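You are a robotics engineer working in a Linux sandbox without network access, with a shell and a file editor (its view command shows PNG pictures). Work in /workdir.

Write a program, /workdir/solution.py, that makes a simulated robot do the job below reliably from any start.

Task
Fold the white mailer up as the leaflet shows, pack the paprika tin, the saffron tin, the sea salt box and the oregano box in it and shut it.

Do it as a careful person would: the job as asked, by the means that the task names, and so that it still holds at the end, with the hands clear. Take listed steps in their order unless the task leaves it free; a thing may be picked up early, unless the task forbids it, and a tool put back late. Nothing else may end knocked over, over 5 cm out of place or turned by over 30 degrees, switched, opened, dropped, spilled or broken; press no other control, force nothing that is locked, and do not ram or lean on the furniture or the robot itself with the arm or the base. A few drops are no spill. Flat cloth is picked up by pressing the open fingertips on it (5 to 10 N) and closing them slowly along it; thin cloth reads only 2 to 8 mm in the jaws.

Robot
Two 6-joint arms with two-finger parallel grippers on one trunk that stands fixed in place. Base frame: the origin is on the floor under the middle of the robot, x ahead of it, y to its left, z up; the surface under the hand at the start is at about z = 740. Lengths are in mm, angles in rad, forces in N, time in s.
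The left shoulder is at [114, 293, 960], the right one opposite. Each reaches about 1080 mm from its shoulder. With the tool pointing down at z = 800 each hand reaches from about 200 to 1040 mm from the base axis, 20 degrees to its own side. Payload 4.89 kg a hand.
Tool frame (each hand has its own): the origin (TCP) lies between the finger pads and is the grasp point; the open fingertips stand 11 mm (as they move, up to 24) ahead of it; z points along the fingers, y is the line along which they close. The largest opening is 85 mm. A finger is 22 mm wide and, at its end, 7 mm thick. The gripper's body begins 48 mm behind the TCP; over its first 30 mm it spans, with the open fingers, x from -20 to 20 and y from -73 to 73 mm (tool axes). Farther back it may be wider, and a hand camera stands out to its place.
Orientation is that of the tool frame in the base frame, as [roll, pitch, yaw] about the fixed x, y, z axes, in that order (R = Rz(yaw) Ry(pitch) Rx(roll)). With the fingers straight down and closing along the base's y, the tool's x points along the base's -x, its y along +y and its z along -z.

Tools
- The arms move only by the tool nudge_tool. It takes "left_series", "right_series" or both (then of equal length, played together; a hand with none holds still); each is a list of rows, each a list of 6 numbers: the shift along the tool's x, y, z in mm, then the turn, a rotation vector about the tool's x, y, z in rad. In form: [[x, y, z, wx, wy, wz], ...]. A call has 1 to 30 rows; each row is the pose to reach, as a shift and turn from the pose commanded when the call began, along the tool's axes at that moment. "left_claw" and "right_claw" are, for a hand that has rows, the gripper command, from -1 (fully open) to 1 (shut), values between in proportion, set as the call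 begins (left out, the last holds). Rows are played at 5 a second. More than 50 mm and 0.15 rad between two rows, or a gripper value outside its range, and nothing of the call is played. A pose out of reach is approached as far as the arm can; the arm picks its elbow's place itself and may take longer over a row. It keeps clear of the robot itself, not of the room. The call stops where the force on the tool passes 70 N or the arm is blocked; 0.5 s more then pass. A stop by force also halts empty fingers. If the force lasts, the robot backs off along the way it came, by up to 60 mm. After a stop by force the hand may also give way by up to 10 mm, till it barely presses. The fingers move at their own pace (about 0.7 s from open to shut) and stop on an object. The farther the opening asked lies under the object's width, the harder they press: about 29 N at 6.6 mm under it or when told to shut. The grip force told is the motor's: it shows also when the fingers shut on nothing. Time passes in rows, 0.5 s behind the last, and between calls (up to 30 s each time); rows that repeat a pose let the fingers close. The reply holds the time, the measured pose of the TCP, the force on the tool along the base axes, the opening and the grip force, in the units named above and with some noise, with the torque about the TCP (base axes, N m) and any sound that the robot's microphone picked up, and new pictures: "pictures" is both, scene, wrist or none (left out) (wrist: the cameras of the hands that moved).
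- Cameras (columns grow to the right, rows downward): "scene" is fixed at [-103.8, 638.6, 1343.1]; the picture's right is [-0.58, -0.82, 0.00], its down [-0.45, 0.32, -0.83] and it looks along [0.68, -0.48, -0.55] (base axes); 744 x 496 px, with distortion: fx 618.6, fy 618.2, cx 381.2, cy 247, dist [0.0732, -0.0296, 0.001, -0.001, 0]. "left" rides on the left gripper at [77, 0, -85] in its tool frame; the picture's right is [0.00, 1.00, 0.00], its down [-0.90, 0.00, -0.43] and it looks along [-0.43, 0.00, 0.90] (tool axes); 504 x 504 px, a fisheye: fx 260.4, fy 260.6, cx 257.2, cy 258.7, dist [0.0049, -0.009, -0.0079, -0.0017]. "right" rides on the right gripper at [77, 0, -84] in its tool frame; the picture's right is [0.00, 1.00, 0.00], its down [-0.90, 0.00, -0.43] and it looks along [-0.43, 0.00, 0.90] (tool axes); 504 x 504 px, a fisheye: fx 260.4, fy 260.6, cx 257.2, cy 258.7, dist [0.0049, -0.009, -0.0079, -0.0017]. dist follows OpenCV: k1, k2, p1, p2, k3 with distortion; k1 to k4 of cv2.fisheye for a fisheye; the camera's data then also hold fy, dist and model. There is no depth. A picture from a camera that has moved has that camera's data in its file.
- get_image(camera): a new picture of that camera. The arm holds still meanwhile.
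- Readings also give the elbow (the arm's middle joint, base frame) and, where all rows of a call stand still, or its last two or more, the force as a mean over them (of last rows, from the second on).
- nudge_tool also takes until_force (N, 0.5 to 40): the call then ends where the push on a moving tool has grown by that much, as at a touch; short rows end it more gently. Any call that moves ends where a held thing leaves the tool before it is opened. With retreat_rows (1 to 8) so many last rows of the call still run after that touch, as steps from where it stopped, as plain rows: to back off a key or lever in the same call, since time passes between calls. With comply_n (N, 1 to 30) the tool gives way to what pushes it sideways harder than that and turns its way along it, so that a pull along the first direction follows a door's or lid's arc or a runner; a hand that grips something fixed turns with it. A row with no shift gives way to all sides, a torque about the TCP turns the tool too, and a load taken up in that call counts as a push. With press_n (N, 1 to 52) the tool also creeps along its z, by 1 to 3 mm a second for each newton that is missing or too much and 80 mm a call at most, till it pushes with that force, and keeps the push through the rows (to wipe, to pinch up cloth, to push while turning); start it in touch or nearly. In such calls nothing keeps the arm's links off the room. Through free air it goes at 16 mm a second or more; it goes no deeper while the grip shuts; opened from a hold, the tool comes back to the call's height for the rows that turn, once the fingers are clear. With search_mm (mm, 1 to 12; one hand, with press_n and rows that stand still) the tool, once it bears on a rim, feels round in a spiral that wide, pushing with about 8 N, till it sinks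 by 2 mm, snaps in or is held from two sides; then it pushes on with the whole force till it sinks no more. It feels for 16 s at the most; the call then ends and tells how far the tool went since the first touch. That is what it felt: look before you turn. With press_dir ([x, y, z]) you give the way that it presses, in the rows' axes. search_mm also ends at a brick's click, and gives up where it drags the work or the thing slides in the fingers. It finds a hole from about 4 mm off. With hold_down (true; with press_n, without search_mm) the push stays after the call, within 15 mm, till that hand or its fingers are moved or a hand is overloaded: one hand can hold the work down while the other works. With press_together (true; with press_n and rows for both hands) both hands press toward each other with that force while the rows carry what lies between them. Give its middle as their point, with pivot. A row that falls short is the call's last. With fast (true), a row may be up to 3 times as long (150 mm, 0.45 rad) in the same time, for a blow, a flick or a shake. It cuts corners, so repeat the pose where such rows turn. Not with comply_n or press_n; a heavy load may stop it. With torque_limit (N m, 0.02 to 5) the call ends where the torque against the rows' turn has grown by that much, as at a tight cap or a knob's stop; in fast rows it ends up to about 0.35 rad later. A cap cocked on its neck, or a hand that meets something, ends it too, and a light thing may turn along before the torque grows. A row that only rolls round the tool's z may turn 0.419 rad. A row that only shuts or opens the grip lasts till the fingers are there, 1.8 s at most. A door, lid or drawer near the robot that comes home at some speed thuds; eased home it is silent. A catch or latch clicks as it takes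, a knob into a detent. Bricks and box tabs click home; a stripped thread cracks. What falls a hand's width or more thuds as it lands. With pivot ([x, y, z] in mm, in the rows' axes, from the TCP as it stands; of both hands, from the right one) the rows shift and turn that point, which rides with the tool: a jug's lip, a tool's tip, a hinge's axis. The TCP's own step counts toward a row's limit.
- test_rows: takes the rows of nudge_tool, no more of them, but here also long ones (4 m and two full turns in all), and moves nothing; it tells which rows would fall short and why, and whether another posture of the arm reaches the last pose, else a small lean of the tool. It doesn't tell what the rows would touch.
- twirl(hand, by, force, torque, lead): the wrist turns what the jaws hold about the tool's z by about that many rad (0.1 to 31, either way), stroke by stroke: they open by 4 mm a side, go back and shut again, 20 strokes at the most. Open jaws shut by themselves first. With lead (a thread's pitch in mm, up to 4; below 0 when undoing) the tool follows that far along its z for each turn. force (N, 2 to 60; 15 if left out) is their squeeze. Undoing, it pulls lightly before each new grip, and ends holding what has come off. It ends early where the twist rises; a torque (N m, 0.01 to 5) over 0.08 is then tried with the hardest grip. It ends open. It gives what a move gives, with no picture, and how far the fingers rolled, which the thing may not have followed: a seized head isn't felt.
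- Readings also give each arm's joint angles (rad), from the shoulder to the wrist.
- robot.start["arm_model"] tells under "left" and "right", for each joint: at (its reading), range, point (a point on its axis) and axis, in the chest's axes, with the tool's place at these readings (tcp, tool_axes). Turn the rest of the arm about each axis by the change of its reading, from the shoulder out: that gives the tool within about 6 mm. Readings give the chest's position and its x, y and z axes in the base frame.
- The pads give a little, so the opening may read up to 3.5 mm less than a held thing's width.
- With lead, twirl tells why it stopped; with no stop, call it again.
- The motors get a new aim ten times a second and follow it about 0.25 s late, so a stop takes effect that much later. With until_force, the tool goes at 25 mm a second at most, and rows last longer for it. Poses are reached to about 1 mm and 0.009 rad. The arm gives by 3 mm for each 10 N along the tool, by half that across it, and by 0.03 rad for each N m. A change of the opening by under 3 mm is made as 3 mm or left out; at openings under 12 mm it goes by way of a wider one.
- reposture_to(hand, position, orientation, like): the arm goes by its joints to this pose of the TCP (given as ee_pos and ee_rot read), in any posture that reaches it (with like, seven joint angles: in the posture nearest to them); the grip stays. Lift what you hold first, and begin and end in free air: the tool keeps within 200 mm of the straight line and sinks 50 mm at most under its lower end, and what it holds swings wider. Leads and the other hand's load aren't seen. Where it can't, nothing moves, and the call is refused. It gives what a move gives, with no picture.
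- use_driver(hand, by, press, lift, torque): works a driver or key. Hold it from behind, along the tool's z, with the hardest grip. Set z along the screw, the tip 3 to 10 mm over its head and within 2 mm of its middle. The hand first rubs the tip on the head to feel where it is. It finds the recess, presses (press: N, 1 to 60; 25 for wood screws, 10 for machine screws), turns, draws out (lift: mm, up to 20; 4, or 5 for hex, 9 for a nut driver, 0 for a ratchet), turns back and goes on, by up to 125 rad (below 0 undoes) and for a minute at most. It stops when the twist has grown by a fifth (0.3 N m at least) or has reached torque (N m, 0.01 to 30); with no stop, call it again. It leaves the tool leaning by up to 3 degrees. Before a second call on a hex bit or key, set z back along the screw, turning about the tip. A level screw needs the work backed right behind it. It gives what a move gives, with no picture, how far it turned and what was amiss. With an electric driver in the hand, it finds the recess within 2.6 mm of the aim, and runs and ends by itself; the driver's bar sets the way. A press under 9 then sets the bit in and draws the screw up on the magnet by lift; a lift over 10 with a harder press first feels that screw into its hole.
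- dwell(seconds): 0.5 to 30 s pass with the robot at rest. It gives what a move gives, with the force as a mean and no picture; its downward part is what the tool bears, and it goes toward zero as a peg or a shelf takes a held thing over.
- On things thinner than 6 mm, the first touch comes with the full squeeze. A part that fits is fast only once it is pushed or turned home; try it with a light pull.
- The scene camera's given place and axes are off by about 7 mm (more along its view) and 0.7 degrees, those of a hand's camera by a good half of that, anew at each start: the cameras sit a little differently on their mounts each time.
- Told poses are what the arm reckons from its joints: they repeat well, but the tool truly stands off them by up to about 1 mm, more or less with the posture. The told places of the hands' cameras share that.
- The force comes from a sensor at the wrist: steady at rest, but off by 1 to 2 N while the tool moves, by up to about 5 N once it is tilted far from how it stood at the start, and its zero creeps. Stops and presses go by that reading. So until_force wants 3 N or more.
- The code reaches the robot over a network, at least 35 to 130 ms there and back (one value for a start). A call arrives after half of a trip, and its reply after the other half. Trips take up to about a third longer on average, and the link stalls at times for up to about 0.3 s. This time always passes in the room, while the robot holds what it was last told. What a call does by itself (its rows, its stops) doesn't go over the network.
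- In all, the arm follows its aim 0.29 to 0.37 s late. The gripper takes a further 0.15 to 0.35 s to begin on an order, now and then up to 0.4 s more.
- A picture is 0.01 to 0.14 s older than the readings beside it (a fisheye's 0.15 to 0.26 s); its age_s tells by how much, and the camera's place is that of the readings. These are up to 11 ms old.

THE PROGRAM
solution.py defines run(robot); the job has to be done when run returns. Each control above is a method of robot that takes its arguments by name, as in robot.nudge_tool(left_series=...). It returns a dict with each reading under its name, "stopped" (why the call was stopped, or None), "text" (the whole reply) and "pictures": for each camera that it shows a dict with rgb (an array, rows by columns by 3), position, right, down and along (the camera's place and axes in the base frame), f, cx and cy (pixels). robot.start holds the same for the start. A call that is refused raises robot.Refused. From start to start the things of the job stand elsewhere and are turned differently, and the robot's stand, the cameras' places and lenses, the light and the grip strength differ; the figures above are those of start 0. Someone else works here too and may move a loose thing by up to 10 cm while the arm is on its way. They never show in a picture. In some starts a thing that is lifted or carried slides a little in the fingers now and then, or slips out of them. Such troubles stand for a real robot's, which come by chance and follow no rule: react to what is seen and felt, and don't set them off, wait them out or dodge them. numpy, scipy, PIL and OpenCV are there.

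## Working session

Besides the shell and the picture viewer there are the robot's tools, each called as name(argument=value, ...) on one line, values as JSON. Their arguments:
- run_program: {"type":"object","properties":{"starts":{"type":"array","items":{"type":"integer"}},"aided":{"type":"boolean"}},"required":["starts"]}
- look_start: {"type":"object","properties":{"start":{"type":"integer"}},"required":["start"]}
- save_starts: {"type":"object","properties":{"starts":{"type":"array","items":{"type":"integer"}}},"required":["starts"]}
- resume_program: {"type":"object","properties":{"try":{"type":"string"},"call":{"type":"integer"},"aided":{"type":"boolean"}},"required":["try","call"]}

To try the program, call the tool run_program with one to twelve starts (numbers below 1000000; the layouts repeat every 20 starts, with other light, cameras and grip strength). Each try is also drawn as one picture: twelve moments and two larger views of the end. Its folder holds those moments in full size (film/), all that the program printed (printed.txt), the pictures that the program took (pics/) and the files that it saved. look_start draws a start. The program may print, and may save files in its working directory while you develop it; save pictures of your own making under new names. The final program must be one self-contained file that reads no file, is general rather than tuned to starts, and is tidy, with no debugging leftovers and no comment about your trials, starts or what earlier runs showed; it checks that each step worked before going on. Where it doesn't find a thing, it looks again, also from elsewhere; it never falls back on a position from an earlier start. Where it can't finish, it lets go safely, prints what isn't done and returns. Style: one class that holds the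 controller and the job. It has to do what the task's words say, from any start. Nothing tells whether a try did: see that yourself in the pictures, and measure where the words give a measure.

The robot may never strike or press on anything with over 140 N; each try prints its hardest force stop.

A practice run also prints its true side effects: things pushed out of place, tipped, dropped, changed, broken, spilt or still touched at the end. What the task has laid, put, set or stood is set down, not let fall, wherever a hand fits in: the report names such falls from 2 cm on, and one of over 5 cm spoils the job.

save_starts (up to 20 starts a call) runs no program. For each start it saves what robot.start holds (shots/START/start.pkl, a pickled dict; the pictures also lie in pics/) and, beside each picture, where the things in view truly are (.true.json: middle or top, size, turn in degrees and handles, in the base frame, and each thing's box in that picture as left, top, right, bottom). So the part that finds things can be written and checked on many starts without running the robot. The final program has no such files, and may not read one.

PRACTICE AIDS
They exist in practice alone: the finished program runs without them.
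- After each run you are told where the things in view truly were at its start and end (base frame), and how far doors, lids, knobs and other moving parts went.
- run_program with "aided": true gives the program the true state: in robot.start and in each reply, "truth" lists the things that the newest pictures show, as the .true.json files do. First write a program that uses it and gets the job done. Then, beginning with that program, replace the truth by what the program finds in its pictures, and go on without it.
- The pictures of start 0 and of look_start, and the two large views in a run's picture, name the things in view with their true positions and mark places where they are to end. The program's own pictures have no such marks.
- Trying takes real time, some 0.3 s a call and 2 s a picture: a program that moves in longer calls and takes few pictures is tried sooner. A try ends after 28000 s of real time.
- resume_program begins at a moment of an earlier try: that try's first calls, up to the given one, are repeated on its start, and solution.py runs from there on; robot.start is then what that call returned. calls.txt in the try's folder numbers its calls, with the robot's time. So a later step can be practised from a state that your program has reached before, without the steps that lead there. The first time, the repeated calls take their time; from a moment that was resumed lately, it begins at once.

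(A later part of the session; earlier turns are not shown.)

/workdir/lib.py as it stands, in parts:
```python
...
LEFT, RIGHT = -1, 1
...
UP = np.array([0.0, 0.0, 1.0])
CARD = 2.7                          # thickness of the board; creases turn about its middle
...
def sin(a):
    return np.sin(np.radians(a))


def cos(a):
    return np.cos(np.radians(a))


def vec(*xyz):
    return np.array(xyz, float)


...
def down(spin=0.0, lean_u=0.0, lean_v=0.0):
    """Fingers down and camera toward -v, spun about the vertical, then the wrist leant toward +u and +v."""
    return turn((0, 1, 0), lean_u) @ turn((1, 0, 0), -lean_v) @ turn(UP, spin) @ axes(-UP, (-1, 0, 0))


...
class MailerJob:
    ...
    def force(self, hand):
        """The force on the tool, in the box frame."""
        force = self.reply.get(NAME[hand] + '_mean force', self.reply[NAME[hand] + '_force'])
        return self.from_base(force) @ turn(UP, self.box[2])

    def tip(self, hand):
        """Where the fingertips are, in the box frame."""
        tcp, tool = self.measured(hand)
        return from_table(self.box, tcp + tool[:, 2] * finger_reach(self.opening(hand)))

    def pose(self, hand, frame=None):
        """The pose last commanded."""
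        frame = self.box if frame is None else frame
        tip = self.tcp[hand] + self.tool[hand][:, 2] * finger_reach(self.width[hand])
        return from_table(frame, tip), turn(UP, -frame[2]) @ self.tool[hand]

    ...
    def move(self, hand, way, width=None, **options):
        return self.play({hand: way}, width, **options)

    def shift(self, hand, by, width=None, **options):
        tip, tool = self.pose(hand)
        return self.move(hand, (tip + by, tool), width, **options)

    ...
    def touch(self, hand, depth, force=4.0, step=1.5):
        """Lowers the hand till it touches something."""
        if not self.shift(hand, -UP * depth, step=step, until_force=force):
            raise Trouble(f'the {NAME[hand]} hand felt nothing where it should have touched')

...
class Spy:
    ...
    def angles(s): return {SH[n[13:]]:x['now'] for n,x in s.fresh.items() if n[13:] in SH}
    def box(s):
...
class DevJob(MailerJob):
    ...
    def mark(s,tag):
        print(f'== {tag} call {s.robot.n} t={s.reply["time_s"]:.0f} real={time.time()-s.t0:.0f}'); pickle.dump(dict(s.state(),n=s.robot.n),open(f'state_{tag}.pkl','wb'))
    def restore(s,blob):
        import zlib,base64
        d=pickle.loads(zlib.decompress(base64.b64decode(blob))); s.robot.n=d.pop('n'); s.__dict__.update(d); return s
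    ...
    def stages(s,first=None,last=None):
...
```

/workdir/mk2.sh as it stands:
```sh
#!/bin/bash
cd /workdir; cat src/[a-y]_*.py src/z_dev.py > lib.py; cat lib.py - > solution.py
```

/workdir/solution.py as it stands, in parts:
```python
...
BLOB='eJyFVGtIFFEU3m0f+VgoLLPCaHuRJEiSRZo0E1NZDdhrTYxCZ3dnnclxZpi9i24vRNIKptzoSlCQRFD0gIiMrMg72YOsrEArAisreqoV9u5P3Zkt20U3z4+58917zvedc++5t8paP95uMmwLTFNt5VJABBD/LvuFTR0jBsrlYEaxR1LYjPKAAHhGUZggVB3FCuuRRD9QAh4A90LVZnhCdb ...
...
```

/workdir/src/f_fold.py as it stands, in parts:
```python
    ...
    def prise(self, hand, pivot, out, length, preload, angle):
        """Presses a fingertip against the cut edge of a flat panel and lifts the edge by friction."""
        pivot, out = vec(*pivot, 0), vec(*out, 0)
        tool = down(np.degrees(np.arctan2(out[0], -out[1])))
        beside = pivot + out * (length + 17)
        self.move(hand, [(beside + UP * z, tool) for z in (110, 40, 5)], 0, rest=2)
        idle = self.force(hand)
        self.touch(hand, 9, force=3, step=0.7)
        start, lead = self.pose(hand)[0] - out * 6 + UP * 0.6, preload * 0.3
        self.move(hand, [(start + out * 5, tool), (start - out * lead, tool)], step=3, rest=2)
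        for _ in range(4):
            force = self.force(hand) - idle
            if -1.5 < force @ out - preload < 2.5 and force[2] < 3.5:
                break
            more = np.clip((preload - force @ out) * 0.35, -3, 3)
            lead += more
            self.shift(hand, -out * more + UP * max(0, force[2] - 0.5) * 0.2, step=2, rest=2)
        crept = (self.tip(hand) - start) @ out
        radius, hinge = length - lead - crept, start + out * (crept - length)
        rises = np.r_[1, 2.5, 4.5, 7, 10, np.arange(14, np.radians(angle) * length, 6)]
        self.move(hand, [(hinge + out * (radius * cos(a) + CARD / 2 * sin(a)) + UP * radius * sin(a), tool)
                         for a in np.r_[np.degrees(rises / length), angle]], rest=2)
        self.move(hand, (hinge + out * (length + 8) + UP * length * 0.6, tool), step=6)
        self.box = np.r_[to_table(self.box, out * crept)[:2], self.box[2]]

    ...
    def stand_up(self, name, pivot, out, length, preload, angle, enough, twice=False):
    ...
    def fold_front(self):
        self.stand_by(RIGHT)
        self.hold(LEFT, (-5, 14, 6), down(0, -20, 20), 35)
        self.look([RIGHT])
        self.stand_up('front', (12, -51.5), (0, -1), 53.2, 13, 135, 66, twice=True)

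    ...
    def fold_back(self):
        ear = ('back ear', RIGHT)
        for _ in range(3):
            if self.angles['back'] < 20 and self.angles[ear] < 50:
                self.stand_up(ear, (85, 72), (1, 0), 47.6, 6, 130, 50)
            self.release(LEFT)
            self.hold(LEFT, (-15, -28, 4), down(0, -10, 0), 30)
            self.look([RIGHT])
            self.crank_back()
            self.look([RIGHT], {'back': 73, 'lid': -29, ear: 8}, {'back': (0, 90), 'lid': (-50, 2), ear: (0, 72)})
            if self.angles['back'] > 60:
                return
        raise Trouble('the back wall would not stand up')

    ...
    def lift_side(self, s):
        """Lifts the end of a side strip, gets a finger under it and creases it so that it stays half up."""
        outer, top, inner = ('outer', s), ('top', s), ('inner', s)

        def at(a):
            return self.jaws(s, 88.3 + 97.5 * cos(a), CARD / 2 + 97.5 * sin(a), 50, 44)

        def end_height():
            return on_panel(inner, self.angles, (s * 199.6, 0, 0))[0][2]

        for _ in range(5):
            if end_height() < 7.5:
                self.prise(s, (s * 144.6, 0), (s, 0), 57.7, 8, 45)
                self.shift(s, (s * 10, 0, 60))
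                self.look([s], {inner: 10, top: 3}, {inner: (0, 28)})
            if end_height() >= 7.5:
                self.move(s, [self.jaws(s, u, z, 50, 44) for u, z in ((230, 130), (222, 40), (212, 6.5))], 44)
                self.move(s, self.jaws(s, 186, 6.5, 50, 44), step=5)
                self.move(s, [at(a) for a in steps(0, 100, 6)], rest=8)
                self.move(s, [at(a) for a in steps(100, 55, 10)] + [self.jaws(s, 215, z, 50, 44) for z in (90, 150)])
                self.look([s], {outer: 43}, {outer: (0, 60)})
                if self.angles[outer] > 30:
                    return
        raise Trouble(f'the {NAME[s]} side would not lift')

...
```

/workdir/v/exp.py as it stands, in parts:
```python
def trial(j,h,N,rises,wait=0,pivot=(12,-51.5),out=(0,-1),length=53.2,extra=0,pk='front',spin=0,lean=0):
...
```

```bash
cd /workdir; grep -n "def " dev.py | head -60; sed -n '/def fric/,/^    def [a-z]/p' dev.py | head -50; tail -20 solution.py | cut -c1-250; cat runs/043_start0/printed.txt | cut -c1-400
```

```text
5:def frame(z, y):
8:def rot(axis,deg):
10:def tiplen(w): return 11+np.sqrt(57.5**2-(w/2-5.7)**2)-44.1
11:def claw(w): return float(np.clip(1-2*w/85,-1,1))
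14:def ori(spin=0,tu=0,tv=0):
19:    def __init__(s, robot):
24:    def sync(s,h):
26:    def note(s,rep):
35:    def setbox(s,c=None,yaw=None):
40:    def tip(s,h):
43:    def cur(s,h):
45:    def show(s,tag=''):
56:    def move(s,left=None,right=None,wl=None,wr=None,v=30,wv=0.12,hold=1,tag='',quiet=False,**kw):
91:    def rel(s,h,d,**kw):
93:    def look(s,*cams,tag='look'):
100:    def press(s,h,n,d=(0,0,-1),way=None,hold=4,**kw):
103:    def release(s,h,up=25,d=None,**kw):
105:    def hold(s,h,p,R,n,z=14):
109:    def exact(s):
124:    def F(s,h): return s.B.T@np.array(s.last.get(h+'_mean force',s.last[h+'_force']))
125:    def lift(s,h,piv,d,r,N,top,low=11,again=0,sag=0,a1=50,tag=''):
138:        def at(a,pre,low):
142:        def go(a,b,f,**kw): s.move(**{h:[f(x) for x in np.linspace(a,b,int(abs(a-b)/6)+2)[1:]]},pictures='wrist',tag=f'{tag}{b:.0f}',**kw)
151:    def ear(s,h,n,top=152):
153:        def at(e,gap=0):
161:    def crank(s):
167:        def go(a,b,**kw): s.move(right=[on('RBe',tip,R,B=B,RBe=e(B)) for B in np.linspace(a,b,int(abs(a-b)/6)+2)[1:]],pictures='wrist',tag=f'B{b}',**kw)
171:    def jaw(s,sg,u,z,lam,w):
173:    def chain(s,h,sg,a1=44):
181:    def draw(s,h,sg):
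192:    def side(s,h,sg):
194:        def at(o,w):
212:    def seat(s,h,sg):
218:    def wings(s,top=105,wf=8):
220:        def tool(sg,g): return frame([-sg*np.cos(rad(g)),-np.sin(rad(g)),0],[0,0,sg])
221:        def pin(sg,W,back=0):
224:        def both(f,**kw): return s.move(left=f(-1),right=f(1),**kw)
232:        def sq(sg,u,n,v=160): return on('lid',[sg*u,v,1.35+n],tool(sg,55),**A)
238:    def flap(s,top=108):
240:        def pin(T,back=0): return on('tuck',[-15,204.2+20+back,1.35],R,B=89.3,lid=np.interp(T,[0,top],[l0,l0-8]),tuck=T)
248:    def tuckat(s,l,gap=0,T0=57):
252:    def corner(s,l,T,tv,w,d2=30,gap=0):
256:    def cornertv(s,l,T,w,d2=30):
260:    def lidpt(s,l,tv,w,r):
264:    def lidat(s,l,gap=0,r=42):
270:def panel(n,A):
275:def on(n,p,R,**A):
        f=j.force(hand)-idle
        if -1.5<f@out-N<2.5: break
        more=np.clip((N-f@out)*.35,-3,3); lead+=more; j.shift(hand,-out*more,step=2,rest=2)
    o=f'h={h} N={N} z0={z0:.1f} z={j.tip(hand)[2]:.1f} F={f@out:.1f},{f[2]:.1f} lead={lead:.1f}'
    crept=(j.tip(hand)-start)@out; radius,hinge=length-lead-crept,start+out*(crept-length)
    for R in rises:
        j.move(hand,[(hinge+out*((radius-extra*min(1,a/10))*cos(a)+CARD/2*sin(a))+UP*radius*sin(a),tool) for a in np.degrees(np.array(R)/length)],rest=2)
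        f=j.force(hand)-idle; j.robot.get_image(camera='right'); a=j.robot.angles().get(pk,np.nan); t=j.tip(hand)
        o+=f' | {R[-1]}: z={t[2]:.1f} a={a:.1f} slip={t[2]-z0-length*sin(a):.1f} N={f@out*cos(a)+f[2]*sin(a):.1f} T={f@out*sin(a)-f[2]*cos(a):.1f}'
        if f@out<2: break
    print(o); j.shift(hand,out*14+UP*3,step=6); return a
def run(robot):
    j=DevJob(robot).restore(BLOB)
    j.move(RIGHT,(vec(12,-122,100),down()))
    trial(j,0.6,13,[[1],[2],[3],[4.5],[7]])
    trial(j,0,13,[[1],[2],[3],[4.5],[7]])
    trial(j,0,13,[[1,2.5,4.5,7]])
    trial(j,0,13,[[7]])
    trial(j,0,18,[[1,2.5,4.5,7]])
    trial(j,-1.5,13,[[2.5,5,8.5]])
h=0.6 N=13 z0=-0.1 z=0.5 F=13.1,3.8 lead=6.3 | 1: z=0.6 a=-0.0 slip=0.7 N=11.6 T=-0.9 | 2: z=1.1 a=0.6 slip=0.6 N=9.6 T=0.7 | 3: z=2.5 a=2.2 slip=0.6 N=9.2 T=1.3 | 4.5: z=4.0 a=3.5 slip=0.9 N=9.1 T=1.6 | 7: z=5.8 a=5.6 slip=0.7 N=8.2 T=2.8
h=0 N=13 z0=-0.2 z=-0.1 F=11.6,1.9 lead=3.9 | 1: z=-0.1 a=0.2 slip=-0.1 N=11.8 T=-0.9 | 2: z=0.1 a=0.5 slip=-0.2 N=11.2 T=1.0 | 3: z=1.5 a=1.9 slip=-0.1 N=8.7 T=1.4 | 4.5: z=2.5 a=3.1 slip=-0.2 N=8.4 T=1.7 | 7: z=4.6 a=5.1 slip=0.1 N=7.3 T=2.6
h=0 N=13 z0=-0.3 z=-0.2 F=12.0,2.1 lead=3.9 | 7: z=4.6 a=5.7 slip=-0.4 N=11.4 T=2.6
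h=0 N=13 z0=-0.3 z=-0.0 F=14.4,2.5 lead=6.1 | 7: z=4.7 a=5.6 slip=-0.2 N=12.4 T=2.0
h=0 N=18 z0=-0.1 z=-0.0 F=18.0,3.7 lead=7.4 | 7: z=4.2 a=5.1 slip=-0.4 N=14.9 T=2.3
h=-1.5 N=13 z0=-0.0 z=-0.1 F=12.8,6.3 lead=3.9 | 8.5: z=4.9 a=5.9 slip=-0.6 N=9.5 T=3.0
```

```bash
cd /workdir; sed -n 125,150p dev.py; cat runs/041_start0/printed.txt | cut -c1-250 | tail -22
```

```text
    def lift(s,h,piv,d,r,N,top,low=11,again=0,sag=0,a1=50,tag=''):
        """friction-lift a flat panel and fold it to top: piv on its hinge, d outward"""
        d=np.r_[d,0.]; piv=np.r_[piv,0.]; V=ori(np.degrees(np.arctan2(d[0],-d[1]))); Z=np.array([0,0,1.])
        p=piv+d*(r+11+6)
        s.move(**{h:[(p+Z*40,V),(p+Z*5,V)]},hold=2,quiet=True,**{'w'+h[0]:0}); f0=s.F(h)
        s.rel(h,[0,0,-8],v=0.7,until_force=3,quiet=True)
        p0=s.cur(h)[0]-d*6+Z*0.6; pre=N*0.3
        s.move(**{h:[(p0+d*5,V),(p0-d*pre,V)]},v=3,hold=2,tag=tag+'pre')
        for i in range(4):
            f=s.F(h)-f0
            if -1.5<f@d-N<2.5 and f[2]<3.5: break
            k=np.clip((N-f@d)*0.35,-3,3); up=max(0,f[2]-.5)*.2; pre+=k; s.rel(h,-d*k+Z*up,v=2,hold=2,tag=tag+'pre')
        e=(s.tip(h)-p0)@d; p0=p0+d*e; pre+=e; piv=p0-d*(r+11)
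        def at(a,pre,low):
            c,n=np.cos(rad(a)),np.sin(rad(a))
            if a<=90: return (piv+d*(11+(r-pre)*c+1.35*n)+Z*max(0,(r-pre)*n-low),V)
            return (piv+d*(11+(r-low)*c+1.35*n)+Z*((r-low)*n-2.7*c),V)
        def go(a,b,f,**kw): s.move(**{h:[f(x) for x in np.linspace(a,b,int(abs(a-b)/6)+2)[1:]]},pictures='wrist',tag=f'{tag}{b:.0f}',**kw)
        s.move(**{h:[at(a,pre+sag*min(1,a/15),0) for a in np.r_[np.degrees(np.array([1,2.5,4.5,7,10])/r),np.arange(np.degrees(14/r),a1,np.degrees(6/r)),a1]]},pictures='wrist',tag=tag+'up',hold=2)
        if top is None: s.rel(h,d*28,v=6,pictures='wrist',tag=tag+'rest'); return
        s.move(**{h:[(p0+d*4+Z*r*.55,V),(p0+d*4+Z*3,V)]},hold=0,quiet=True)
        f=lambda a:at(a,np.interp(a,[50,85],[2,0]),low)
        go(12 if r<80 else 6,90,f)
        if top>90: go(90,top,f,hold=20 if again else 2)
        for i in range(again): go(top,95,f,quiet=True); go(95,top,f,hold=20)
        go(top,0.58*top-15,f,quiet=True); s.rel(h,d*8+Z*50,pictures='wrist',tag=tag+'free')
== survey call 18 t=17 real=26
25 make_room/park pick sea salt box True [169. 544.   0.] 40.0
36 make_room/park pick saffron tin True [ 91. 559. -85.] 36.0
43 make_room q=0.99 box=-108,469,-6
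52 make_room q=1.00 box=-32,463,-3
61 make_room q=1.00 box=-10,460,-1
== room call 61 t=107 real=110
68 fold_front q=0.93 box=-10,460,-1
83 fold_front/stand_up q=0.91 box=-9,463,-1
96 fold_front/stand_up q=0.92 box=-9,464,-1
110 fold_front/stand_up q=0.92 box=-9,464,-1
123 fold_front/stand_up q=0.90 box=-9,465,-0
FAILED 123 a panel would not stand up: front
{'B': 0, 'F': 1, 'Lo': 0, 'LBe': 0, 'Ro': 0, 'RBe': 0, 'lid': 0, 'Lt': 0, 'LFe': 0, 'RFe': 0}
```

```bash
cd /workdir; (cat v/blob v/exp.py; cat <<'EOF'
def run(robot):
    j=DevJob(robot).restore(BLOB)
    j.move(RIGHT,(vec(12,-122,100),down()))
    trial(j,0.6,13,[[1,2.5,4.5,7],[10],[14],[20],[26],[32],[38],[46]])
    trial(j,0,18,[[1,2.5,4.5,7],[10],[14],[20],[26],[32],[38],[46]])
EOF
) | ./mk2.sh
```

```text
(no output)
```

resume_program(try="041_start0", call=68, aided=true)

```text
start 0: the program ran to its end; ended at 158 s after 32 calls; force stops 0; side effects: kit box is still touched; picture: runs/044_start0/film.png
truly, at the start (base frame, mm): white mailer middle [468.0, 108.0, 741.0], turned -96.0 degrees; paprika tin middle [585.0, 433.0, 749.0], turned -142.0 degrees; white mailer inside top [472.0, 107.0, 743.0], turned -96.0 degrees; saffron tin middle [560.0, -94.0, 748.0], turned -84.0 degrees; sea salt box middle [543.0, -170.0, 749.0], turned 179.0 degrees; oregano box middle [397.0, 443.0, 749.0], turned 154.0 degrees; white mailer left inner wall middle [488.0, 281.0, 741.0], turned to -0.0 degrees (shut 90.0, open 0.0); white mailer left wall top middle [484.0, 252.0, 741.0], turned to -0.0 degrees (shut 90.0, open 0.0); white mailer right back ear middle [532.0, -7.0, 741.0], turned to 0.0 degrees (shut 90.0, open 0.0); white mailer right lid wing middle [612.0, -5.0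, 741.0], turned to 0.0 degrees (shut 90.0, open 0.0); white mailer left outer wall middle [481.0, 222.0, 741.0], turned to -0.0 degrees (shut 90.0, open 0.0); white mailer left front ear middle [404.0, 223.0, 741.0], turned to -0.0 degrees (shut 90.0, open 0.0); white mailer right outer wall middle [455.0, -6.0, 741.0], turned to -0.0 degrees (shut 90.0, open 0.0); white mailer right wall top middle [452.0, -36.0, 741.0], turned to -0.0 degrees (shut 90.0, open 0.0); white mailer right inner wall middle [449.0, -65.0, 741.0], turned to -0.0 degrees (shut 90.0, open 0.0); white mailer back wall middle [546.0, 99.0, 741.0], turned to -0.0 degrees (shut 90.0, open 0.0)
truly, at the end (base frame, mm): white mailer middle [464.0, 8.0, 741.0], turned -90.0 degrees; paprika tin middle [585.0, 433.0, 749.0], turned -142.0 degrees; white mailer inside top [468.0, 8.0, 743.0], turned -90.0 degrees; saffron tin middle [699.0, -189.0, 748.0], turned 0.0 degrees; sea salt box middle [592.0, -208.0, 749.0], turned 179.0 degrees; oregano box middle [397.0, 443.0, 749.0], turned 154.0 degrees; white mailer back wall middle [543.0, 8.0, 741.0], turned to 0.0 degrees (shut 90.0, open 0.0); white mailer front wall middle [387.0, 9.0, 742.0], turned to 0.5 degrees (shut 90.0, open 0.0); white mailer left outer wall middle [465.0, 123.0, 742.0], turned to 0.1 degrees (shut 90.0, open 0.0); white mailer left back ear middle [542.0, 115.0, 742.0], turned to 0.1 degrees (shut 90.0, open 0.0); white mailer right front ear middle [387.0, -98.0, 742.0], turned to 0.0 degrees (shut 90.0, open 0.0); white mailer right outer wall middle [464.0, -107.0, 742.0], turned to 0.0 degrees (shut 90.0, open 0.0); white mailer right back ear middle [540.0, -99.0, 742.0], turned to 0.1 degrees (shut 90.0,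 open 0.0); white mailer left front ear middle [388.0, 116.0, 742.0], turned to 0.0 degrees (shut 90.0, open 0.0); white mailer lid middle [619.0, 8.0, 742.0], turned to -0.0 degrees (shut 90.0, open 0.0); white mailer left wall top middle [465.0, 153.0, 742.0], turned to -0.0 degrees (shut 90.0, open 0.0)
truly, parts that move: white mailer left inner wall turns from 90 (shut) to 0 (open) degrees: -0 at the start, -0 to -0 on the way, -0 at the end; white mailer left wall top turns from 90 (shut) to 0 (open) degrees: -0 at the start, -0 to -0 on the way, -0 at the end; white mailer right back ear turns from 90 (shut) to 0 (open) degrees: 0 at the start, 0 to 0.1 on the way, 0.1 at the end; white mailer right lid wing turns from 90 (shut) to 0 (open) degrees: 0 at the start, 0 to 0 on the way, 0 at the end; white mailer left outer wall turns from 90 (shut) to 0 (open) degrees: -0 at the start, -0 to 0.1 on the way, 0.1 at the end; white mailer left front ear turns from 90 (shut) to 0 (open) degrees: -0 at the start, -0 to -0 on the way, 0 at the end; white mailer right outer wall turns from 90 (shut) to 0 (open) degrees: -0 at the start, -0 to -0 on the way, 0 at the end; white mailer right wall top turns from 90 (shut) to 0 (open) degrees: -0 at the start, -0 to -0 on the way, -0 at the end
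h=0.6 N=13 z0=-0.0 z=0.4 F=11.8,1.6 lead=6.4 | 7: z=5.5 a=5.4 slip=0.5 N=11.2 T=2.2 | 10: z=8.2 a=8.5 slip=0.3 N=8.2 T=3.2 | 14: z=11.5 a=11.9 slip=0.5 N=9.1 T=4.0 | 20: z=18.8 a=-0.0 slip=18.8 N=0.3 T=-0.0
h=0 N=18 z0=-0.2 z=0.2 F=17.2,5.6 lead=6.8 | 7: z=4.6 a=4.6 slip=0.5 N=15.0 T=2.2 | 10: z=6.7 a=7.1 slip=0.3 N=13.8 T=2.7 | 14: z=9.9 a=10.5 slip=0.4 N=13.1 T=3.8 | 20: z=17.7 a=0.5 slip=17.4 N=11.4 T=0.9 | 26: z=21.6 a=0.5 slip=21.3 N=0.0 T=0.1
```

```bash
cd /workdir; cat > v/exp2.py <<'EOF'
def mu(j,kind,N,rises,lean=0,h=0,extra=0):
    hand=RIGHT; pivot,out,length=vec(12,-51.5,0),vec(0,-1,0),53.2
    if kind=='side': w=0; tool=down(0,0,-lean); off=out*11*cos(lean)+UP*11*abs(sin(lean))*(1 if lean>=0 else 1)
    if kind=='pad': w=44; tool=down(90,0,-lean); off=-out*22*cos(lean)+UP*22*sin(lean)
    j.robot.get_image(camera='right'); j.box=j.robot.box()
    beside=pivot+out*(length+6)+off
    j.move(hand,[(beside+UP*z,tool) for z in (20,7)],w,rest=3); idle=j.force(hand)
    j.touch(hand,12,force=3,step=.7); z0=j.pose(hand)[0][2]
    start,lead=j.pose(hand)[0]-out*6+UP*h,N*.3
    j.move(hand,[(start+out*5,tool),(start-out*lead,tool)],step=3,rest=2)
    for _ in range(4):
        f=j.force(hand)-idle
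        if -1.5<f@out-N<2.5: break
        more=np.clip((N-f@out)*.35,-3,3); lead+=more; j.shift(hand,-out*more,step=2,rest=2)
    o=f'{kind} lean={lean} h={h} N={N} z0={z0-off[2]:.1f} z={j.tip(hand)[2]-off[2]:.1f} F={f@out:.1f},{f[2]:.1f} lead={lead:.1f}'
    crept=(j.tip(hand)-start)@out; radius,hinge=length-lead-crept,start+out*(crept-length)
    for R in rises:
        j.move(hand,[(hinge+out*((radius-extra*min(1,a/20))*cos(a)+CARD/2*sin(a))+UP*radius*sin(a),tool) for a in np.degrees(np.array(R)/length)],rest=2)
        f=j.force(hand)-idle; j.robot.get_image(camera='right'); a=j.robot.angles().get('front',np.nan); t=j.tip(hand)
        o+=f' | {R[-1]}: a={a:.1f} s={t[2]-z0-length*sin(a):.1f} N={f@out*cos(a)+f[2]*sin(a):.1f} T={f@out*sin(a)-f[2]*cos(a):.1f}'
        if f@out<2: break
    print(o); j.shift(hand,out*14+UP*3,step=6); j.shift(hand,UP*20); return a
EOF
(cat v/blob v/exp2.py; cat <<'EOF'
def run(robot):
    j=DevJob(robot).restore(BLOB)
    j.move(RIGHT,(vec(12,-122,100),down()))
    R=[[1,2.5,4.5],[6],[8],[10],[12],[14],[16]]
    mu(j,'side',7,R)
    mu(j,'side',7,R,lean=15)
    mu(j,'pad',7,R,lean=20)
    mu(j,'pad',7,R,lean=40)
EOF
) | ./mk2.sh
```

```text
(no output)
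```

resume_program(try="041_start0", call=68, aided=true)

```text
start 0: the program ran to its end; ended at 195 s after 53 calls; force stops 0; side effects: kit box is still touched; picture: runs/045_start0/film.png
truly, at the start (base frame, mm): white mailer middle [468.0, 108.0, 741.0], turned -96.0 degrees; paprika tin middle [585.0, 433.0, 749.0], turned -142.0 degrees; white mailer inside top [472.0, 107.0, 743.0], turned -96.0 degrees; saffron tin middle [560.0, -94.0, 748.0], turned -84.0 degrees; sea salt box middle [543.0, -170.0, 749.0], turned 179.0 degrees; oregano box middle [397.0, 443.0, 749.0], turned 154.0 degrees; white mailer left inner wall middle [488.0, 281.0, 741.0], turned to -0.0 degrees (shut 90.0, open 0.0); white mailer left wall top middle [484.0, 252.0, 741.0], turned to -0.0 degrees (shut 90.0, open 0.0); white mailer right back ear middle [532.0, -7.0, 741.0], turned to 0.0 degrees (shut 90.0, open 0.0); white mailer right lid wing middle [612.0, -5.0, 741.0], turned to 0.0 degrees (shut 90.0, open 0.0); white mailer left outer wall middle [481.0, 222.0, 741.0], turned to -0.0 degrees (shut 90.0, open 0.0); white mailer left front ear middle [404.0, 223.0, 741.0], turned to -0.0 degrees (shut 90.0, open 0.0); white mailer right outer wall middle [455.0, -6.0, 741.0], turned to -0.0 degrees (shut 90.0, open 0.0); white mailer right wall top middle [452.0, -36.0, 741.0], turned to -0.0 degrees (shut 90.0, open 0.0); white mailer right inner wall middle [449.0, -65.0, 741.0], turned to -0.0 degrees (shut 90.0, open 0.0); white mailer back wall middle [546.0, 99.0, 741.0], turned to -0.0 degrees (shut 90.0, open 0.0)
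truly, at the end (base frame, mm): white mailer middle [461.0, 9.0, 741.0], turned -91.0 degrees; paprika tin middle [585.0, 433.0, 749.0], turned -142.0 degrees; white mailer inside top [465.0, 9.0, 743.0], turned -91.0 degrees; saffron tin middle [699.0, -189.0, 748.0], turned 0.0 degrees; sea salt box middle [592.0, -208.0, 749.0], turned 179.0 degrees; oregano box middle [397.0, 443.0, 749.0], turned 154.0 degrees; white mailer back wall middle [540.0, 8.0, 741.0], turned to 0.0 degrees (shut 90.0, open 0.0); white mailer front wall middle [384.0, 10.0, 741.0], turned to -0.0 degrees (shut 90.0, open 0.0); white mailer left outer wall middle [463.0, 124.0, 742.0], turned to 0.1 degrees (shut 90.0, open 0.0); white mailer left back ear middle [540.0, 115.0, 742.0], turned to 0.1 degrees (shut 90.0, open 0.0); white mailer right front ear middle [383.0, -97.0, 742.0], turned to 0.0 degrees (shut 90.0, open 0.0); white mailer right outer wall middle [459.0, -106.0, 742.0], turned to 0.1 degrees (shut 90.0, open 0.0); white mailer right back ear middle [536.0, -99.0, 742.0], turned to 0.1 degrees (shut 90.0, open 0.0); white mailer lid middle [616.0, 6.0, 742.0], turned to -0.0 degrees (shut 90.0, open 0.0); white mailer left wall top middle [464.0, 154.0, 742.0], turned to -0.0 degrees (shut 90.0, open 0.0); white mailer left front ear middle [387.0, 118.0, 742.0], turned to 0.0 degrees (shut 90.0, open 0.0)
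truly, parts that move: white mailer left inner wall turns from 90 (shut) to 0 (open) degrees: -0 at the start, -0 to -0 on the way, -0 at the end; white mailer left wall top turns from 90 (shut) to 0 (open) degrees: -0 at the start, -0 to -0 on the way, -0 at the end; white mailer right back ear turns from 90 (shut) to 0 (open) degrees: 0 at the start, 0 to 0.1 on the way, 0.1 at the end; white mailer right lid wing turns from 90 (shut) to 0 (open) degrees: 0 at the start, 0 to 0 on the way, 0 at the end; white mailer left outer wall turns from 90 (shut) to 0 (open) degrees: -0 at the start, -0 to 0.1 on the way, 0.1 at the end; white mailer left front ear turns from 90 (shut) to 0 (open) degrees: -0 at the start, -0 to -0 on the way, 0 at the end; white mailer right outer wall turns from 90 (shut) to 0 (open) degrees: -0 at the start, -0 to 0.1 on the way, 0.1 at the end; white mailer right wall top turns from 90 (shut) to 0 (open) degrees: -0 at the start, -0 to -0 on the way, -0 at the end
side lean=0 h=0 N=7 z0=-0.0 z=-0.2 F=7.4,0.6 lead=3.3 | 4.5: a=3.4 s=-0.1 N=5.6 T=1.8 | 6: a=4.4 s=-0.1 N=6.4 T=2.1 | 8: a=5.8 s=0.9 N=4.2 T=2.1 | 10: a=0.4 s=9.0 N=1.9 T=1.1
side lean=15 h=0 N=7 z0=-0.1 z=0.1 F=-0.3,-0.4 lead=11.6 | 4.5: a=-0.0 s=3.8 N=-0.2 T=1.0
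pad lean=20 h=0 N=7 z0=1.6 z=3.7 F=3.2,5.0 lead=6.7 | 4.5: a=-0.0 s=4.0 N=0.1 T=0.5
pad lean=40 h=0 N=7 z0=3.4 z=4.6 F=2.5,3.7 lead=8.8 | 4.5: a=-0.0 s=4.6 N=0.0 T=0.1
```

```bash
cd /workdir; (cat v/blob v/exp2.py; cat <<'EOF'
def run(robot):
    j=DevJob(robot).restore(BLOB)
    j.move(RIGHT,(vec(12,-122,100),down()))
    R=[[1,2.5,4.5,7,10,14],[17],[20],[23],[26],[32],[38],[46]]
    mu(j,'side',20,R,extra=2)
    print(j.robot.box())
EOF
) | ./mk2.sh
```

```text
(no output)
```

resume_program(try="041_start0", call=68, aided=true)

```text
start 0: the program ran to its end; ended at 151 s after 26 calls; force stops 0; side effects: kit box is still touched; picture: runs/046_start0/film.png
truly, at the start (base frame, mm): white mailer middle [468.0, 108.0, 741.0], turned -96.0 degrees; paprika tin middle [585.0, 433.0, 749.0], turned -142.0 degrees; white mailer inside top [472.0, 107.0, 743.0], turned -96.0 degrees; saffron tin middle [560.0, -94.0, 748.0], turned -84.0 degrees; sea salt box middle [543.0, -170.0, 749.0], turned 179.0 degrees; oregano box middle [397.0, 443.0, 749.0], turned 154.0 degrees; white mailer left inner wall middle [488.0, 281.0, 741.0], turned to -0.0 degrees (shut 90.0, open 0.0); white mailer left wall top middle [484.0, 252.0, 741.0], turned to -0.0 degrees (shut 90.0, open 0.0); white mailer right back ear middle [532.0, -7.0, 741.0], turned to 0.0 degrees (shut 90.0, open 0.0); white mailer right lid wing middle [612.0, -5.0, 741.0], turned to 0.0 degrees (shut 90.0, open 0.0); white mailer left outer wall middle [481.0, 222.0, 741.0], turned to -0.0 degrees (shut 90.0, open 0.0); white mailer left front ear middle [404.0, 223.0, 741.0], turned to -0.0 degrees (shut 90.0, open 0.0); white mailer right outer wall middle [455.0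, -6.0, 741.0], turned to -0.0 degrees (shut 90.0, open 0.0); white mailer right wall top middle [452.0, -36.0, 741.0], turned to -0.0 degrees (shut 90.0, open 0.0); white mailer right inner wall middle [449.0, -65.0, 741.0], turned to -0.0 degrees (shut 90.0, open 0.0); white mailer back wall middle [546.0, 99.0, 741.0], turned to -0.0 degrees (shut 90.0, open 0.0)
truly, at the end (base frame, mm): white mailer middle [466.0, 9.0, 741.0], turned -90.0 degrees; paprika tin middle [585.0, 433.0, 749.0], turned -142.0 degrees; white mailer inside top [470.0, 9.0, 743.0], turned -90.0 degrees; saffron tin middle [699.0, -189.0, 748.0], turned 0.0 degrees; sea salt box middle [592.0, -208.0, 749.0], turned 179.0 degrees; oregano box middle [397.0, 443.0, 749.0], turned 154.0 degrees; white mailer back wall middle [544.0, 8.0, 742.0], turned to 0.1 degrees (shut 90.0, open 0.0); white mailer front wall middle [390.0, 9.0, 750.0], turned to 19.4 degrees (shut 90.0, open 0.0); white mailer left outer wall middle [467.0, 124.0, 742.0], turned to 0.2 degrees (shut 90.0, open 0.0); white mailer left back ear middle [543.0, 116.0, 742.0], turned to 0.1 degrees (shut 90.0, open 0.0); white mailer right front ear middle [390.0, -98.0, 750.0], turned to 0.0 degrees (shut 90.0, open 0.0); white mailer right outer wall middle [465.0, -106.0, 742.0], turned to 0.0 degrees (shut 90.0, open 0.0); white mailer right back ear middle [542.0, -99.0, 742.0], turned to 0.1 degrees (shut 90.0, open 0.0); white mailer lid middle [621.0, 8.0, 742.0], turned to -0.0 degrees (shut 90.0, open 0.0); white mailer left wall top middle [467.0, 154.0, 742.0], turned to -0.0 degrees (shut 90.0, open 0.0); white mailer left front ear middle [392.0, 117.0, 750.0], turned to 0.0 degrees (shut 90.0, open 0.0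)
truly, parts that move: white mailer left inner wall turns from 90 (shut) to 0 (open) degrees: -0 at the start, -0 to -0 on the way, -0 at the end; white mailer left wall top turns from 90 (shut) to 0 (open) degrees: -0 at the start, -0 to -0 on the way, -0 at the end; white mailer right back ear turns from 90 (shut) to 0 (open) degrees: 0 at the start, 0 to 0.1 on the way, 0.1 at the end; white mailer right lid wing turns from 90 (shut) to 0 (open) degrees: 0 at the start, 0 to 0 on the way, 0 at the end; white mailer left outer wall turns from 90 (shut) to 0 (open) degrees: -0 at the start, -0 to 0.2 on the way, 0.2 at the end; white mailer left front ear turns from 90 (shut) to 0 (open) degrees: -0 at the start, -0 to -0 on the way, 0 at the end; white mailer right outer wall turns from 90 (shut) to 0 (open) degrees: -0 at the start, -0 to -0 on the way, 0 at the end; white mailer right wall top turns from 90 (shut) to 0 (open) degrees: -0 at the start, -0 to -0 on the way, -0 at the end
77  OFF right 6.5 [  14. -109.   10.] [  1. -18.  -1.]
79  OFF right 6.7 [  14. -108.   12.] [  3. -19.  -1.]
81  OFF right 6.3 [  14. -107.   16.] [  4. -20.  -0.]
83  OFF right 6.1 [  14. -106.   18.] [  2. -19.   1.]
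85  OFF right 6.0 [  14. -105.   21.] [  4. -20.   2.]
side lean=0 h=0 N=20 z0=-0.0 z=-0.0 F=18.7,3.0 lead=11.4 | 14: a=10.6 s=0.1 N=17.6 T=4.3 | 17: a=13.0 s=-0.1 N=19.2 T=5.0 | 20: a=17.4 s=-0.3 N=19.3 T=6.1 | 23: a=20.6 s=-0.2 N=18.5 T=5.9 | 26: a=23.4 s=-0.0 N=19.8 T=5.9 | 32: a=30.4 s=-0.3 N=19.1 T=5.8 | 38: a=37.2 s=-0.1 N=18.9 T=5.5 | 46: a=46.3 s=-0.1 N=19.5 T=5.9
[-8.95159288e+00  4.66225093e+02 -3.53666966e-01]
```

```bash
cd /workdir; python3 - <<'EOF'
import re
p='src/f_fold.py'; s=open(p).read()
a=s.index("        start, lead = self.pose(hand)[0] - out * 6"); b=s.index("        self.move(hand, (hinge + out * (length + 8)")
s=s[:a]+'''        start, lead = self.pose(hand)[0] - out * 6 - UP * 0.3, preload * 0.3
        self.move(hand, [(start + out * 5, tool), (start - out * lead, tool)], step=3, rest=2)
        for _ in range(5):
            missing = preload - (self.force(hand) - idle) @ out
            if -2.5 < missing < 1.5:
                break
            more = np.clip(missing * 0.35, -3, 3)
            lead += more
            self.shift(hand, -out * more, step=2, rest=2)
        crept = (self.tip(hand) - start) @ out
        hinge = start + out * (crept - length)

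        def at(a):
            radius = length - lead - crept - preload / 10 * min(1, a / 20)      # makes up for what the blank gives
            return hinge + out * (radius * cos(a) + CARD / 2 * sin(a)) + UP * radius * sin(a), tool

        rises = np.r_[1, 2.5, 4.5, 7, 10, np.arange(14, np.radians(angle) * length, 6)]
        self.move(hand, [at(a) for a in np.r_[np.degrees(rises / length), angle]], rest=2)
'''+s[b:]
s=s.replace('''        for _ in range(4):
            if self.angles[name] < 15:
                self.prise(RIGHT, pivot, out, length, preload, 50)''','''        for harder in (1, 1.2, 1.4, 1.2):
            if self.angles[name] < 15:
                self.prise(RIGHT, pivot, out, length, preload * harder, 50)''')
s=s.replace("53.2, 13, 135, 66","53.2, 20, 135, 66").replace("47.6, 6, 130, 50","47.6, 8, 130, 50")
s=s.replace('''        for _ in range(5):
            if end_height() < 7.5:
                self.prise(s, (s * 144.6, 0), (s, 0), 57.7, 8, 45)''','''        for preload in (11, 13, 15, 9, 13):
            if end_height() < 7.5:
                self.prise(s, (s * 144.6, 0), (s, 0), 57.7, preload, 45)''')
s=s.replace("down(0, -20, 20), 35)","down(0, -20, 20), 40)")
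open(p,'w').write(s)
EOF
(cat v/blob; cat <<'EOF'
def run(robot):
    j=DevJob(robot).restore(BLOB)
    j.stand_up('front', (12, -51.5), (0, -1), 53.2, 20, 135, 66, twice=True); j.mark('front')
    j.stages('back')
EOF
) | ./mk2.sh
```

```text
(no output)
```

resume_program(try="041_start0", call=68, aided=true)

```text
start 0: the program ran to its end; ended at 569 s after 190 calls; force stops 0; side effects: none; picture: runs/047_start0/film.png
truly, at the start (base frame, mm): white mailer middle [468.0, 108.0, 741.0], turned -96.0 degrees; paprika tin middle [585.0, 433.0, 749.0], turned -142.0 degrees; white mailer inside top [472.0, 107.0, 743.0], turned -96.0 degrees; saffron tin middle [560.0, -94.0, 748.0], turned -84.0 degrees; sea salt box middle [543.0, -170.0, 749.0], turned 179.0 degrees; oregano box middle [397.0, 443.0, 749.0], turned 154.0 degrees; white mailer left inner wall middle [488.0, 281.0, 741.0], turned to -0.0 degrees (shut 90.0, open 0.0); white mailer left wall top middle [484.0, 252.0, 741.0], turned to -0.0 degrees (shut 90.0, open 0.0); white mailer right back ear middle [532.0, -7.0, 741.0], turned to 0.0 degrees (shut 90.0, open 0.0); white mailer right lid wing middle [612.0, -5.0, 741.0], turned to 0.0 degrees (shut 90.0, open 0.0); white mailer left outer wall middle [481.0, 222.0, 741.0], turned to -0.0 degrees (shut 90.0, open 0.0); white mailer left front ear middle [404.0, 223.0, 741.0], turned to -0.0 degrees (shut 90.0, open 0.0); white mailer right outer wall middle [455.0, -6.0, 741.0], turned to -0.0 degrees (shut 90.0, open 0.0); white mailer right wall top middle [452.0, -36.0, 741.0], turned to -0.0 degrees (shut 90.0, open 0.0); white mailer right inner wall middle [449.0, -65.0, 741.0], turned to -0.0 degrees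 (shut 90.0, open 0.0); white mailer back wall middle [546.0, 99.0, 741.0], turned to -0.0 degrees (shut 90.0, open 0.0)
truly, at the end (base frame, mm): white mailer middle [466.0, 9.0, 741.0], turned -90.0 degrees; paprika tin middle [585.0, 433.0, 749.0], turned -142.0 degrees; white mailer inside top [470.0, 9.0, 743.0], turned -90.0 degrees; saffron tin middle [699.0, -189.0, 748.0], turned 0.0 degrees; sea salt box middle [592.0, -208.0, 749.0], turned 179.0 degrees; oregano box middle [397.0, 443.0, 749.0], turned 154.0 degrees; white mailer right lid wing middle [543.0, -87.0, 838.0], turned to 0.2 degrees (shut 90.0, open 0.0); white mailer right wall top middle [466.0, -76.0, 794.0], turned to 94.4 degrees (shut 90.0, open 0.0); white mailer tuck flap middle [579.0, 9.0, 901.0], turned to -0.0 degrees (shut 90.0, open 0.0); white mailer right outer wall middle [466.0, -79.0, 768.0], turned to 89.5 degrees (shut 90.0, open 0.0); white mailer lid middle [543.0, 9.0, 838.0], turned to -29.2 degrees (shut 90.0, open 0.0); white mailer front wall middle [414.0, 10.0, 768.0], turned to 89.4 degrees (shut 90.0, open 0.0); white mailer left lid wing middle [543.0, 105.0, 838.0], turned to 0.0 degrees (shut 90.0, open 0.0); white mailer back wall middle [517.0, 9.0, 768.0], turned to 89.3 degrees (shut 90.0, open 0.0); mailer leaflet middle [815.0, 172.0, 873.0], turned -84.0 degrees; white mailer left outer wall middle [466.0, 98.0, 768.0], turned to 89.5 degrees (shut 90.0, open 0.0)
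truly, parts that move: white mailer left inner wall turns from 90 (shut) to 0 (open) degrees: -0 at the start, -0 to 99.7 on the way, 84.6 at the end; white mailer left wall top turns from 90 (shut) to 0 (open) degrees: -0 at the start, -0 to 99.5 on the way, 94.6 at the end; white mailer right back ear turns from 90 (shut) to 0 (open) degrees: 0 at the start, -11.4 to 144.3 on the way, 89.4 at the end; white mailer right lid wing turns from 90 (shut) to 0 (open) degrees: 0 at the start, 0 to 0.2 on the way, 0.2 at the end; white mailer left outer wall turns from 90 (shut) to 0 (open) degrees: -0 at the start, -0.1 to 90.5 on the way, 89.5 at the end; white mailer left front ear turns from 90 (shut) to 0 (open) degrees: -0 at the start, -0 to 148.2 on the way, 89.4 at the end; white mailer right outer wall turns from 90 (shut) to 0 (open) degrees: -0 at the start, -0.1 to 90.5 on the way, 89.5 at the end; white mailer right wall top turns from 90 (shut) to 0 (open) degrees: -0 at the start, -0 to 98.7 on the way, 94.4 at the end
shift OFF left 11.6 [-16. -25.  31.] [ 1. -1. -1.]
127 fold_sides/fold_ears q=0.83 box=-8,466,-1 F=75 B=70 RBe=79 RFe=81
137 fold_sides/lift_side q=0.81 box=-8,466,-1 Ri=11
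144 fold_sides/lift_side q=0.81 box=-8,466,-1 Ro=44 Rt=-1 Ri=18
145 es/swap_holder/release/shift OFF left 11.5 [-35.  -5.  54.] [ 1. -1. -2.]
152 fold_sides/swap_holder q=0.76 box=-9,466,-1 RFe=78
161 fold_sides/fold_ears q=0.75 box=-9,467,-1 LBe=79 LFe=82
170 fold_sides/lift_side q=0.76 box=-9,467,-1 Li=13
177 fold_sides/lift_side q=0.77 box=-9,468,-0 Lo=45 Li=17
== sides call 177 t=409 real=553
178 lock_sides/release/shift OFF right 11.2 [36. -6. 54.] [ 1. -0. -0.]
182 lock_sides q=0.85 box=-9,468,-0 ERR[-0.4  1.3 -0. ] Ro=45 Rt=16 Ri=-9 RBe=73
195 lock_sides q=0.71 box=-10,467,-0 F=91 B=90 Lo=13 Lt=-22(1) Li=41(14) LBe=76 Ro=40 Rt=-6 Ri=20 RBe=63 RFe=86
206 lock_sides/roll_side STOP stopped in row 4 (right hand): the held thing left the tool; the commanded pose is now the measured 
207 lock_sides/roll_side heard: click
215 ides/seat_side/release/shift OFF right 6.9 [ 82.  -0. 108.] [-0.  0. -0.]
218 lock_sides/seat_side q=0.68 box=-10,466,-1 lid=-31 Lo=17 Lt=-18(1) Li=34(14) Ro=88 Rt=91 Ri=84 RBe=89 RFe=89
226 lock_sides/swap_holder q=0.66 box=-10,467,-1 Lt=-15 Li=30 Rt=-10(94) Ri=82(85)
235 lock_sides/roll_side STOP stopped in row 4 (left hand): the held thing left the tool; the commanded pose is now the measured o
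238 lock_sides/roll_side STOP stopped in row 4 (left hand): the held thing left the tool; the commanded pose is now the measured o
239 lock_sides/roll_side heard: click
243 lock_sides/release/shift OFF right 10.4 [34. -4. 55.] [ 1. -0. -1.]
249 ides/seat_side/release/shift OFF left 6.7 [-82.   0. 109.] [-0. -0. -0.]
252 lock_sides/seat_side q=0.51 box=-9,468,-0 ERR[0.1 2.1 0.1] Lo=88 Lt=94 Li=84 LBe=89 LFe=90 Ro=99 Ri=61
== lock call 252 t=560 real=806
FAILED 255 **k); print(s.robot.n,s.who(),'pick',name,r,np.round(s.things[name]),round(s.opening(hand),1)); return r
  File "solution.py", line 714, in pick
    seen = self.spot([self.snap(hand)], place).get(name)
           ~~~~~~~~~^^^^^^^^^^^^^^^^^^^^^^^^^^
  File "solution.py", line 674, in spot
    if misfit < best.get(name, (14,))[0] and self.on_table[cell((a + c) / 2)] > 0:
                                             ~~~~~~~~~~~~~^^^^^^^^^^^^^^^^^^^
TypeError: 'NoneType' object is not subscriptable

{'Rw': 0, 'Rt': 94, 'RFe': 89, 'T': 0, 'Ro': 90, 'Ri': 85, 'RBe': 89, 'lid': -29, 'F': 89, 'Lw': 0, 'B': 89, 'Lo': 90}
```

```bash
cd /workdir; head -12 runs/047_start0/printed.txt | cut -c1-200; ls runs/047_start0 runs/047_start0/pics | head -60 | tr '\n' ' '; cat tl.py; cat mont.py
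```

```text
74 stand_up/prise/shift OFF right 6.3 [  13. -112.   -0.] [  2. -20.   7.]
75 stand_up/prise OFF right 5.6 [ 14. -94.  36.] [  4. -19.  12.]
84 stand_up q=0.93 box=-9,467,-1 F=78
== front call 84 t=166 real=89
94 fold_back/stand_up q=0.93 box=-9,467,-0 ERR[-0.4  1.5 -0.1] RBe=66
95 fold_back/release/shift OFF left 15.2 [-4.  6. 31.] [-0. -1. -0.]
101 fold_back q=0.79 box=-10,465,-1
114 fold_back q=0.69 box=-9,465,-1 ERR[-0.3  1.4 -0.1] B=74 lid=-30 RBe=9
== back call 114 t=242 real=231
115 fold_sides/release/shift OFF left 11.6 [-16. -25.  31.] [ 1. -1. -1.]
127 fold_sides/fold_ears q=0.83 box=-8,466,-1 F=75 B=70 RBe=79 RFe=81
137 fold_sides/lift_side q=0.81 box=-8,466,-1 Ri=11
runs/047_start0: calls.txt film film.png m084.pkl m094.pkl m101.pkl m114.pkl m127.pkl m137.pkl m144.pkl m152.pkl m161.pkl m170.pkl m177.pkl m182.pkl m195.pkl m218.pkl m226.pkl m252.pkl pics printed.txt solution.py state_back.pkl state_front.pkl state_lock.pkl state_sides.pkl  runs/047_start0/pics: 089_right.json 089_right.png 109_left.json 109_left.png 110_right.json 110_right.png 121_left.json 121_left.png 122_right.json 122_right.png 129_left.json 129_left.png 130_right.json 130_right.png 145_left.json 145_left.png 146_right.json 146_right.png 161_left.json 161_left.png 162_right.json 162_right.png 172_left.json 172_left.png 173_right.json 173_right.png 180_left.json 180_left.png 181_right.json 181_right.png 189_left.json from lib import *
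import glob,warnings
warnings.simplefilter('ignore')
def job(d):
    j=MailerJob.__new__(MailerJob); j.box=d['box'].copy(); j.mount=dict(d['mount']); j.white=d['white']; j.angles=dict(d.get('angles',FLAT)); j.things={}; return j
def load(p):
    d=pickle.load(open(p,'rb')); return job(d),[unpack_view(v) for v in d['views']],d
def top(a): return np.ascontiguousarray(np.swapaxes(a,0,1)[::-1])
import sys,cv2,numpy as np,glob,os
# usage: mont.py out cols scale files...
out,cols,sc=sys.argv[1],int(sys.argv[2]),float(sys.argv[3]); fs=sys.argv[4:]
ims=[]
for f in fs:
    im=cv2.imread(f); im=cv2.resize(im,None,fx=sc,fy=sc,interpolation=cv2.INTER_CUBIC if sc>1 else cv2.INTER_AREA)
    cv2.putText(im,os.path.basename(f),(3,14),0,0.45,(0,255,255),1); ims.append(im)
H=max(i.shape[0] for i in ims);W=max(i.shape[1] for i in ims)
rows=(len(ims)+cols-1)//cols
M=np.zeros((rows*H,cols*W,3),np.uint8)
for k,i in enumerate(ims): M[k//cols*H:k//cols*H+i.shape[0],k%cols*W:k%cols*W+i.shape[1]]=i
cv2.imwrite(out,M)
```

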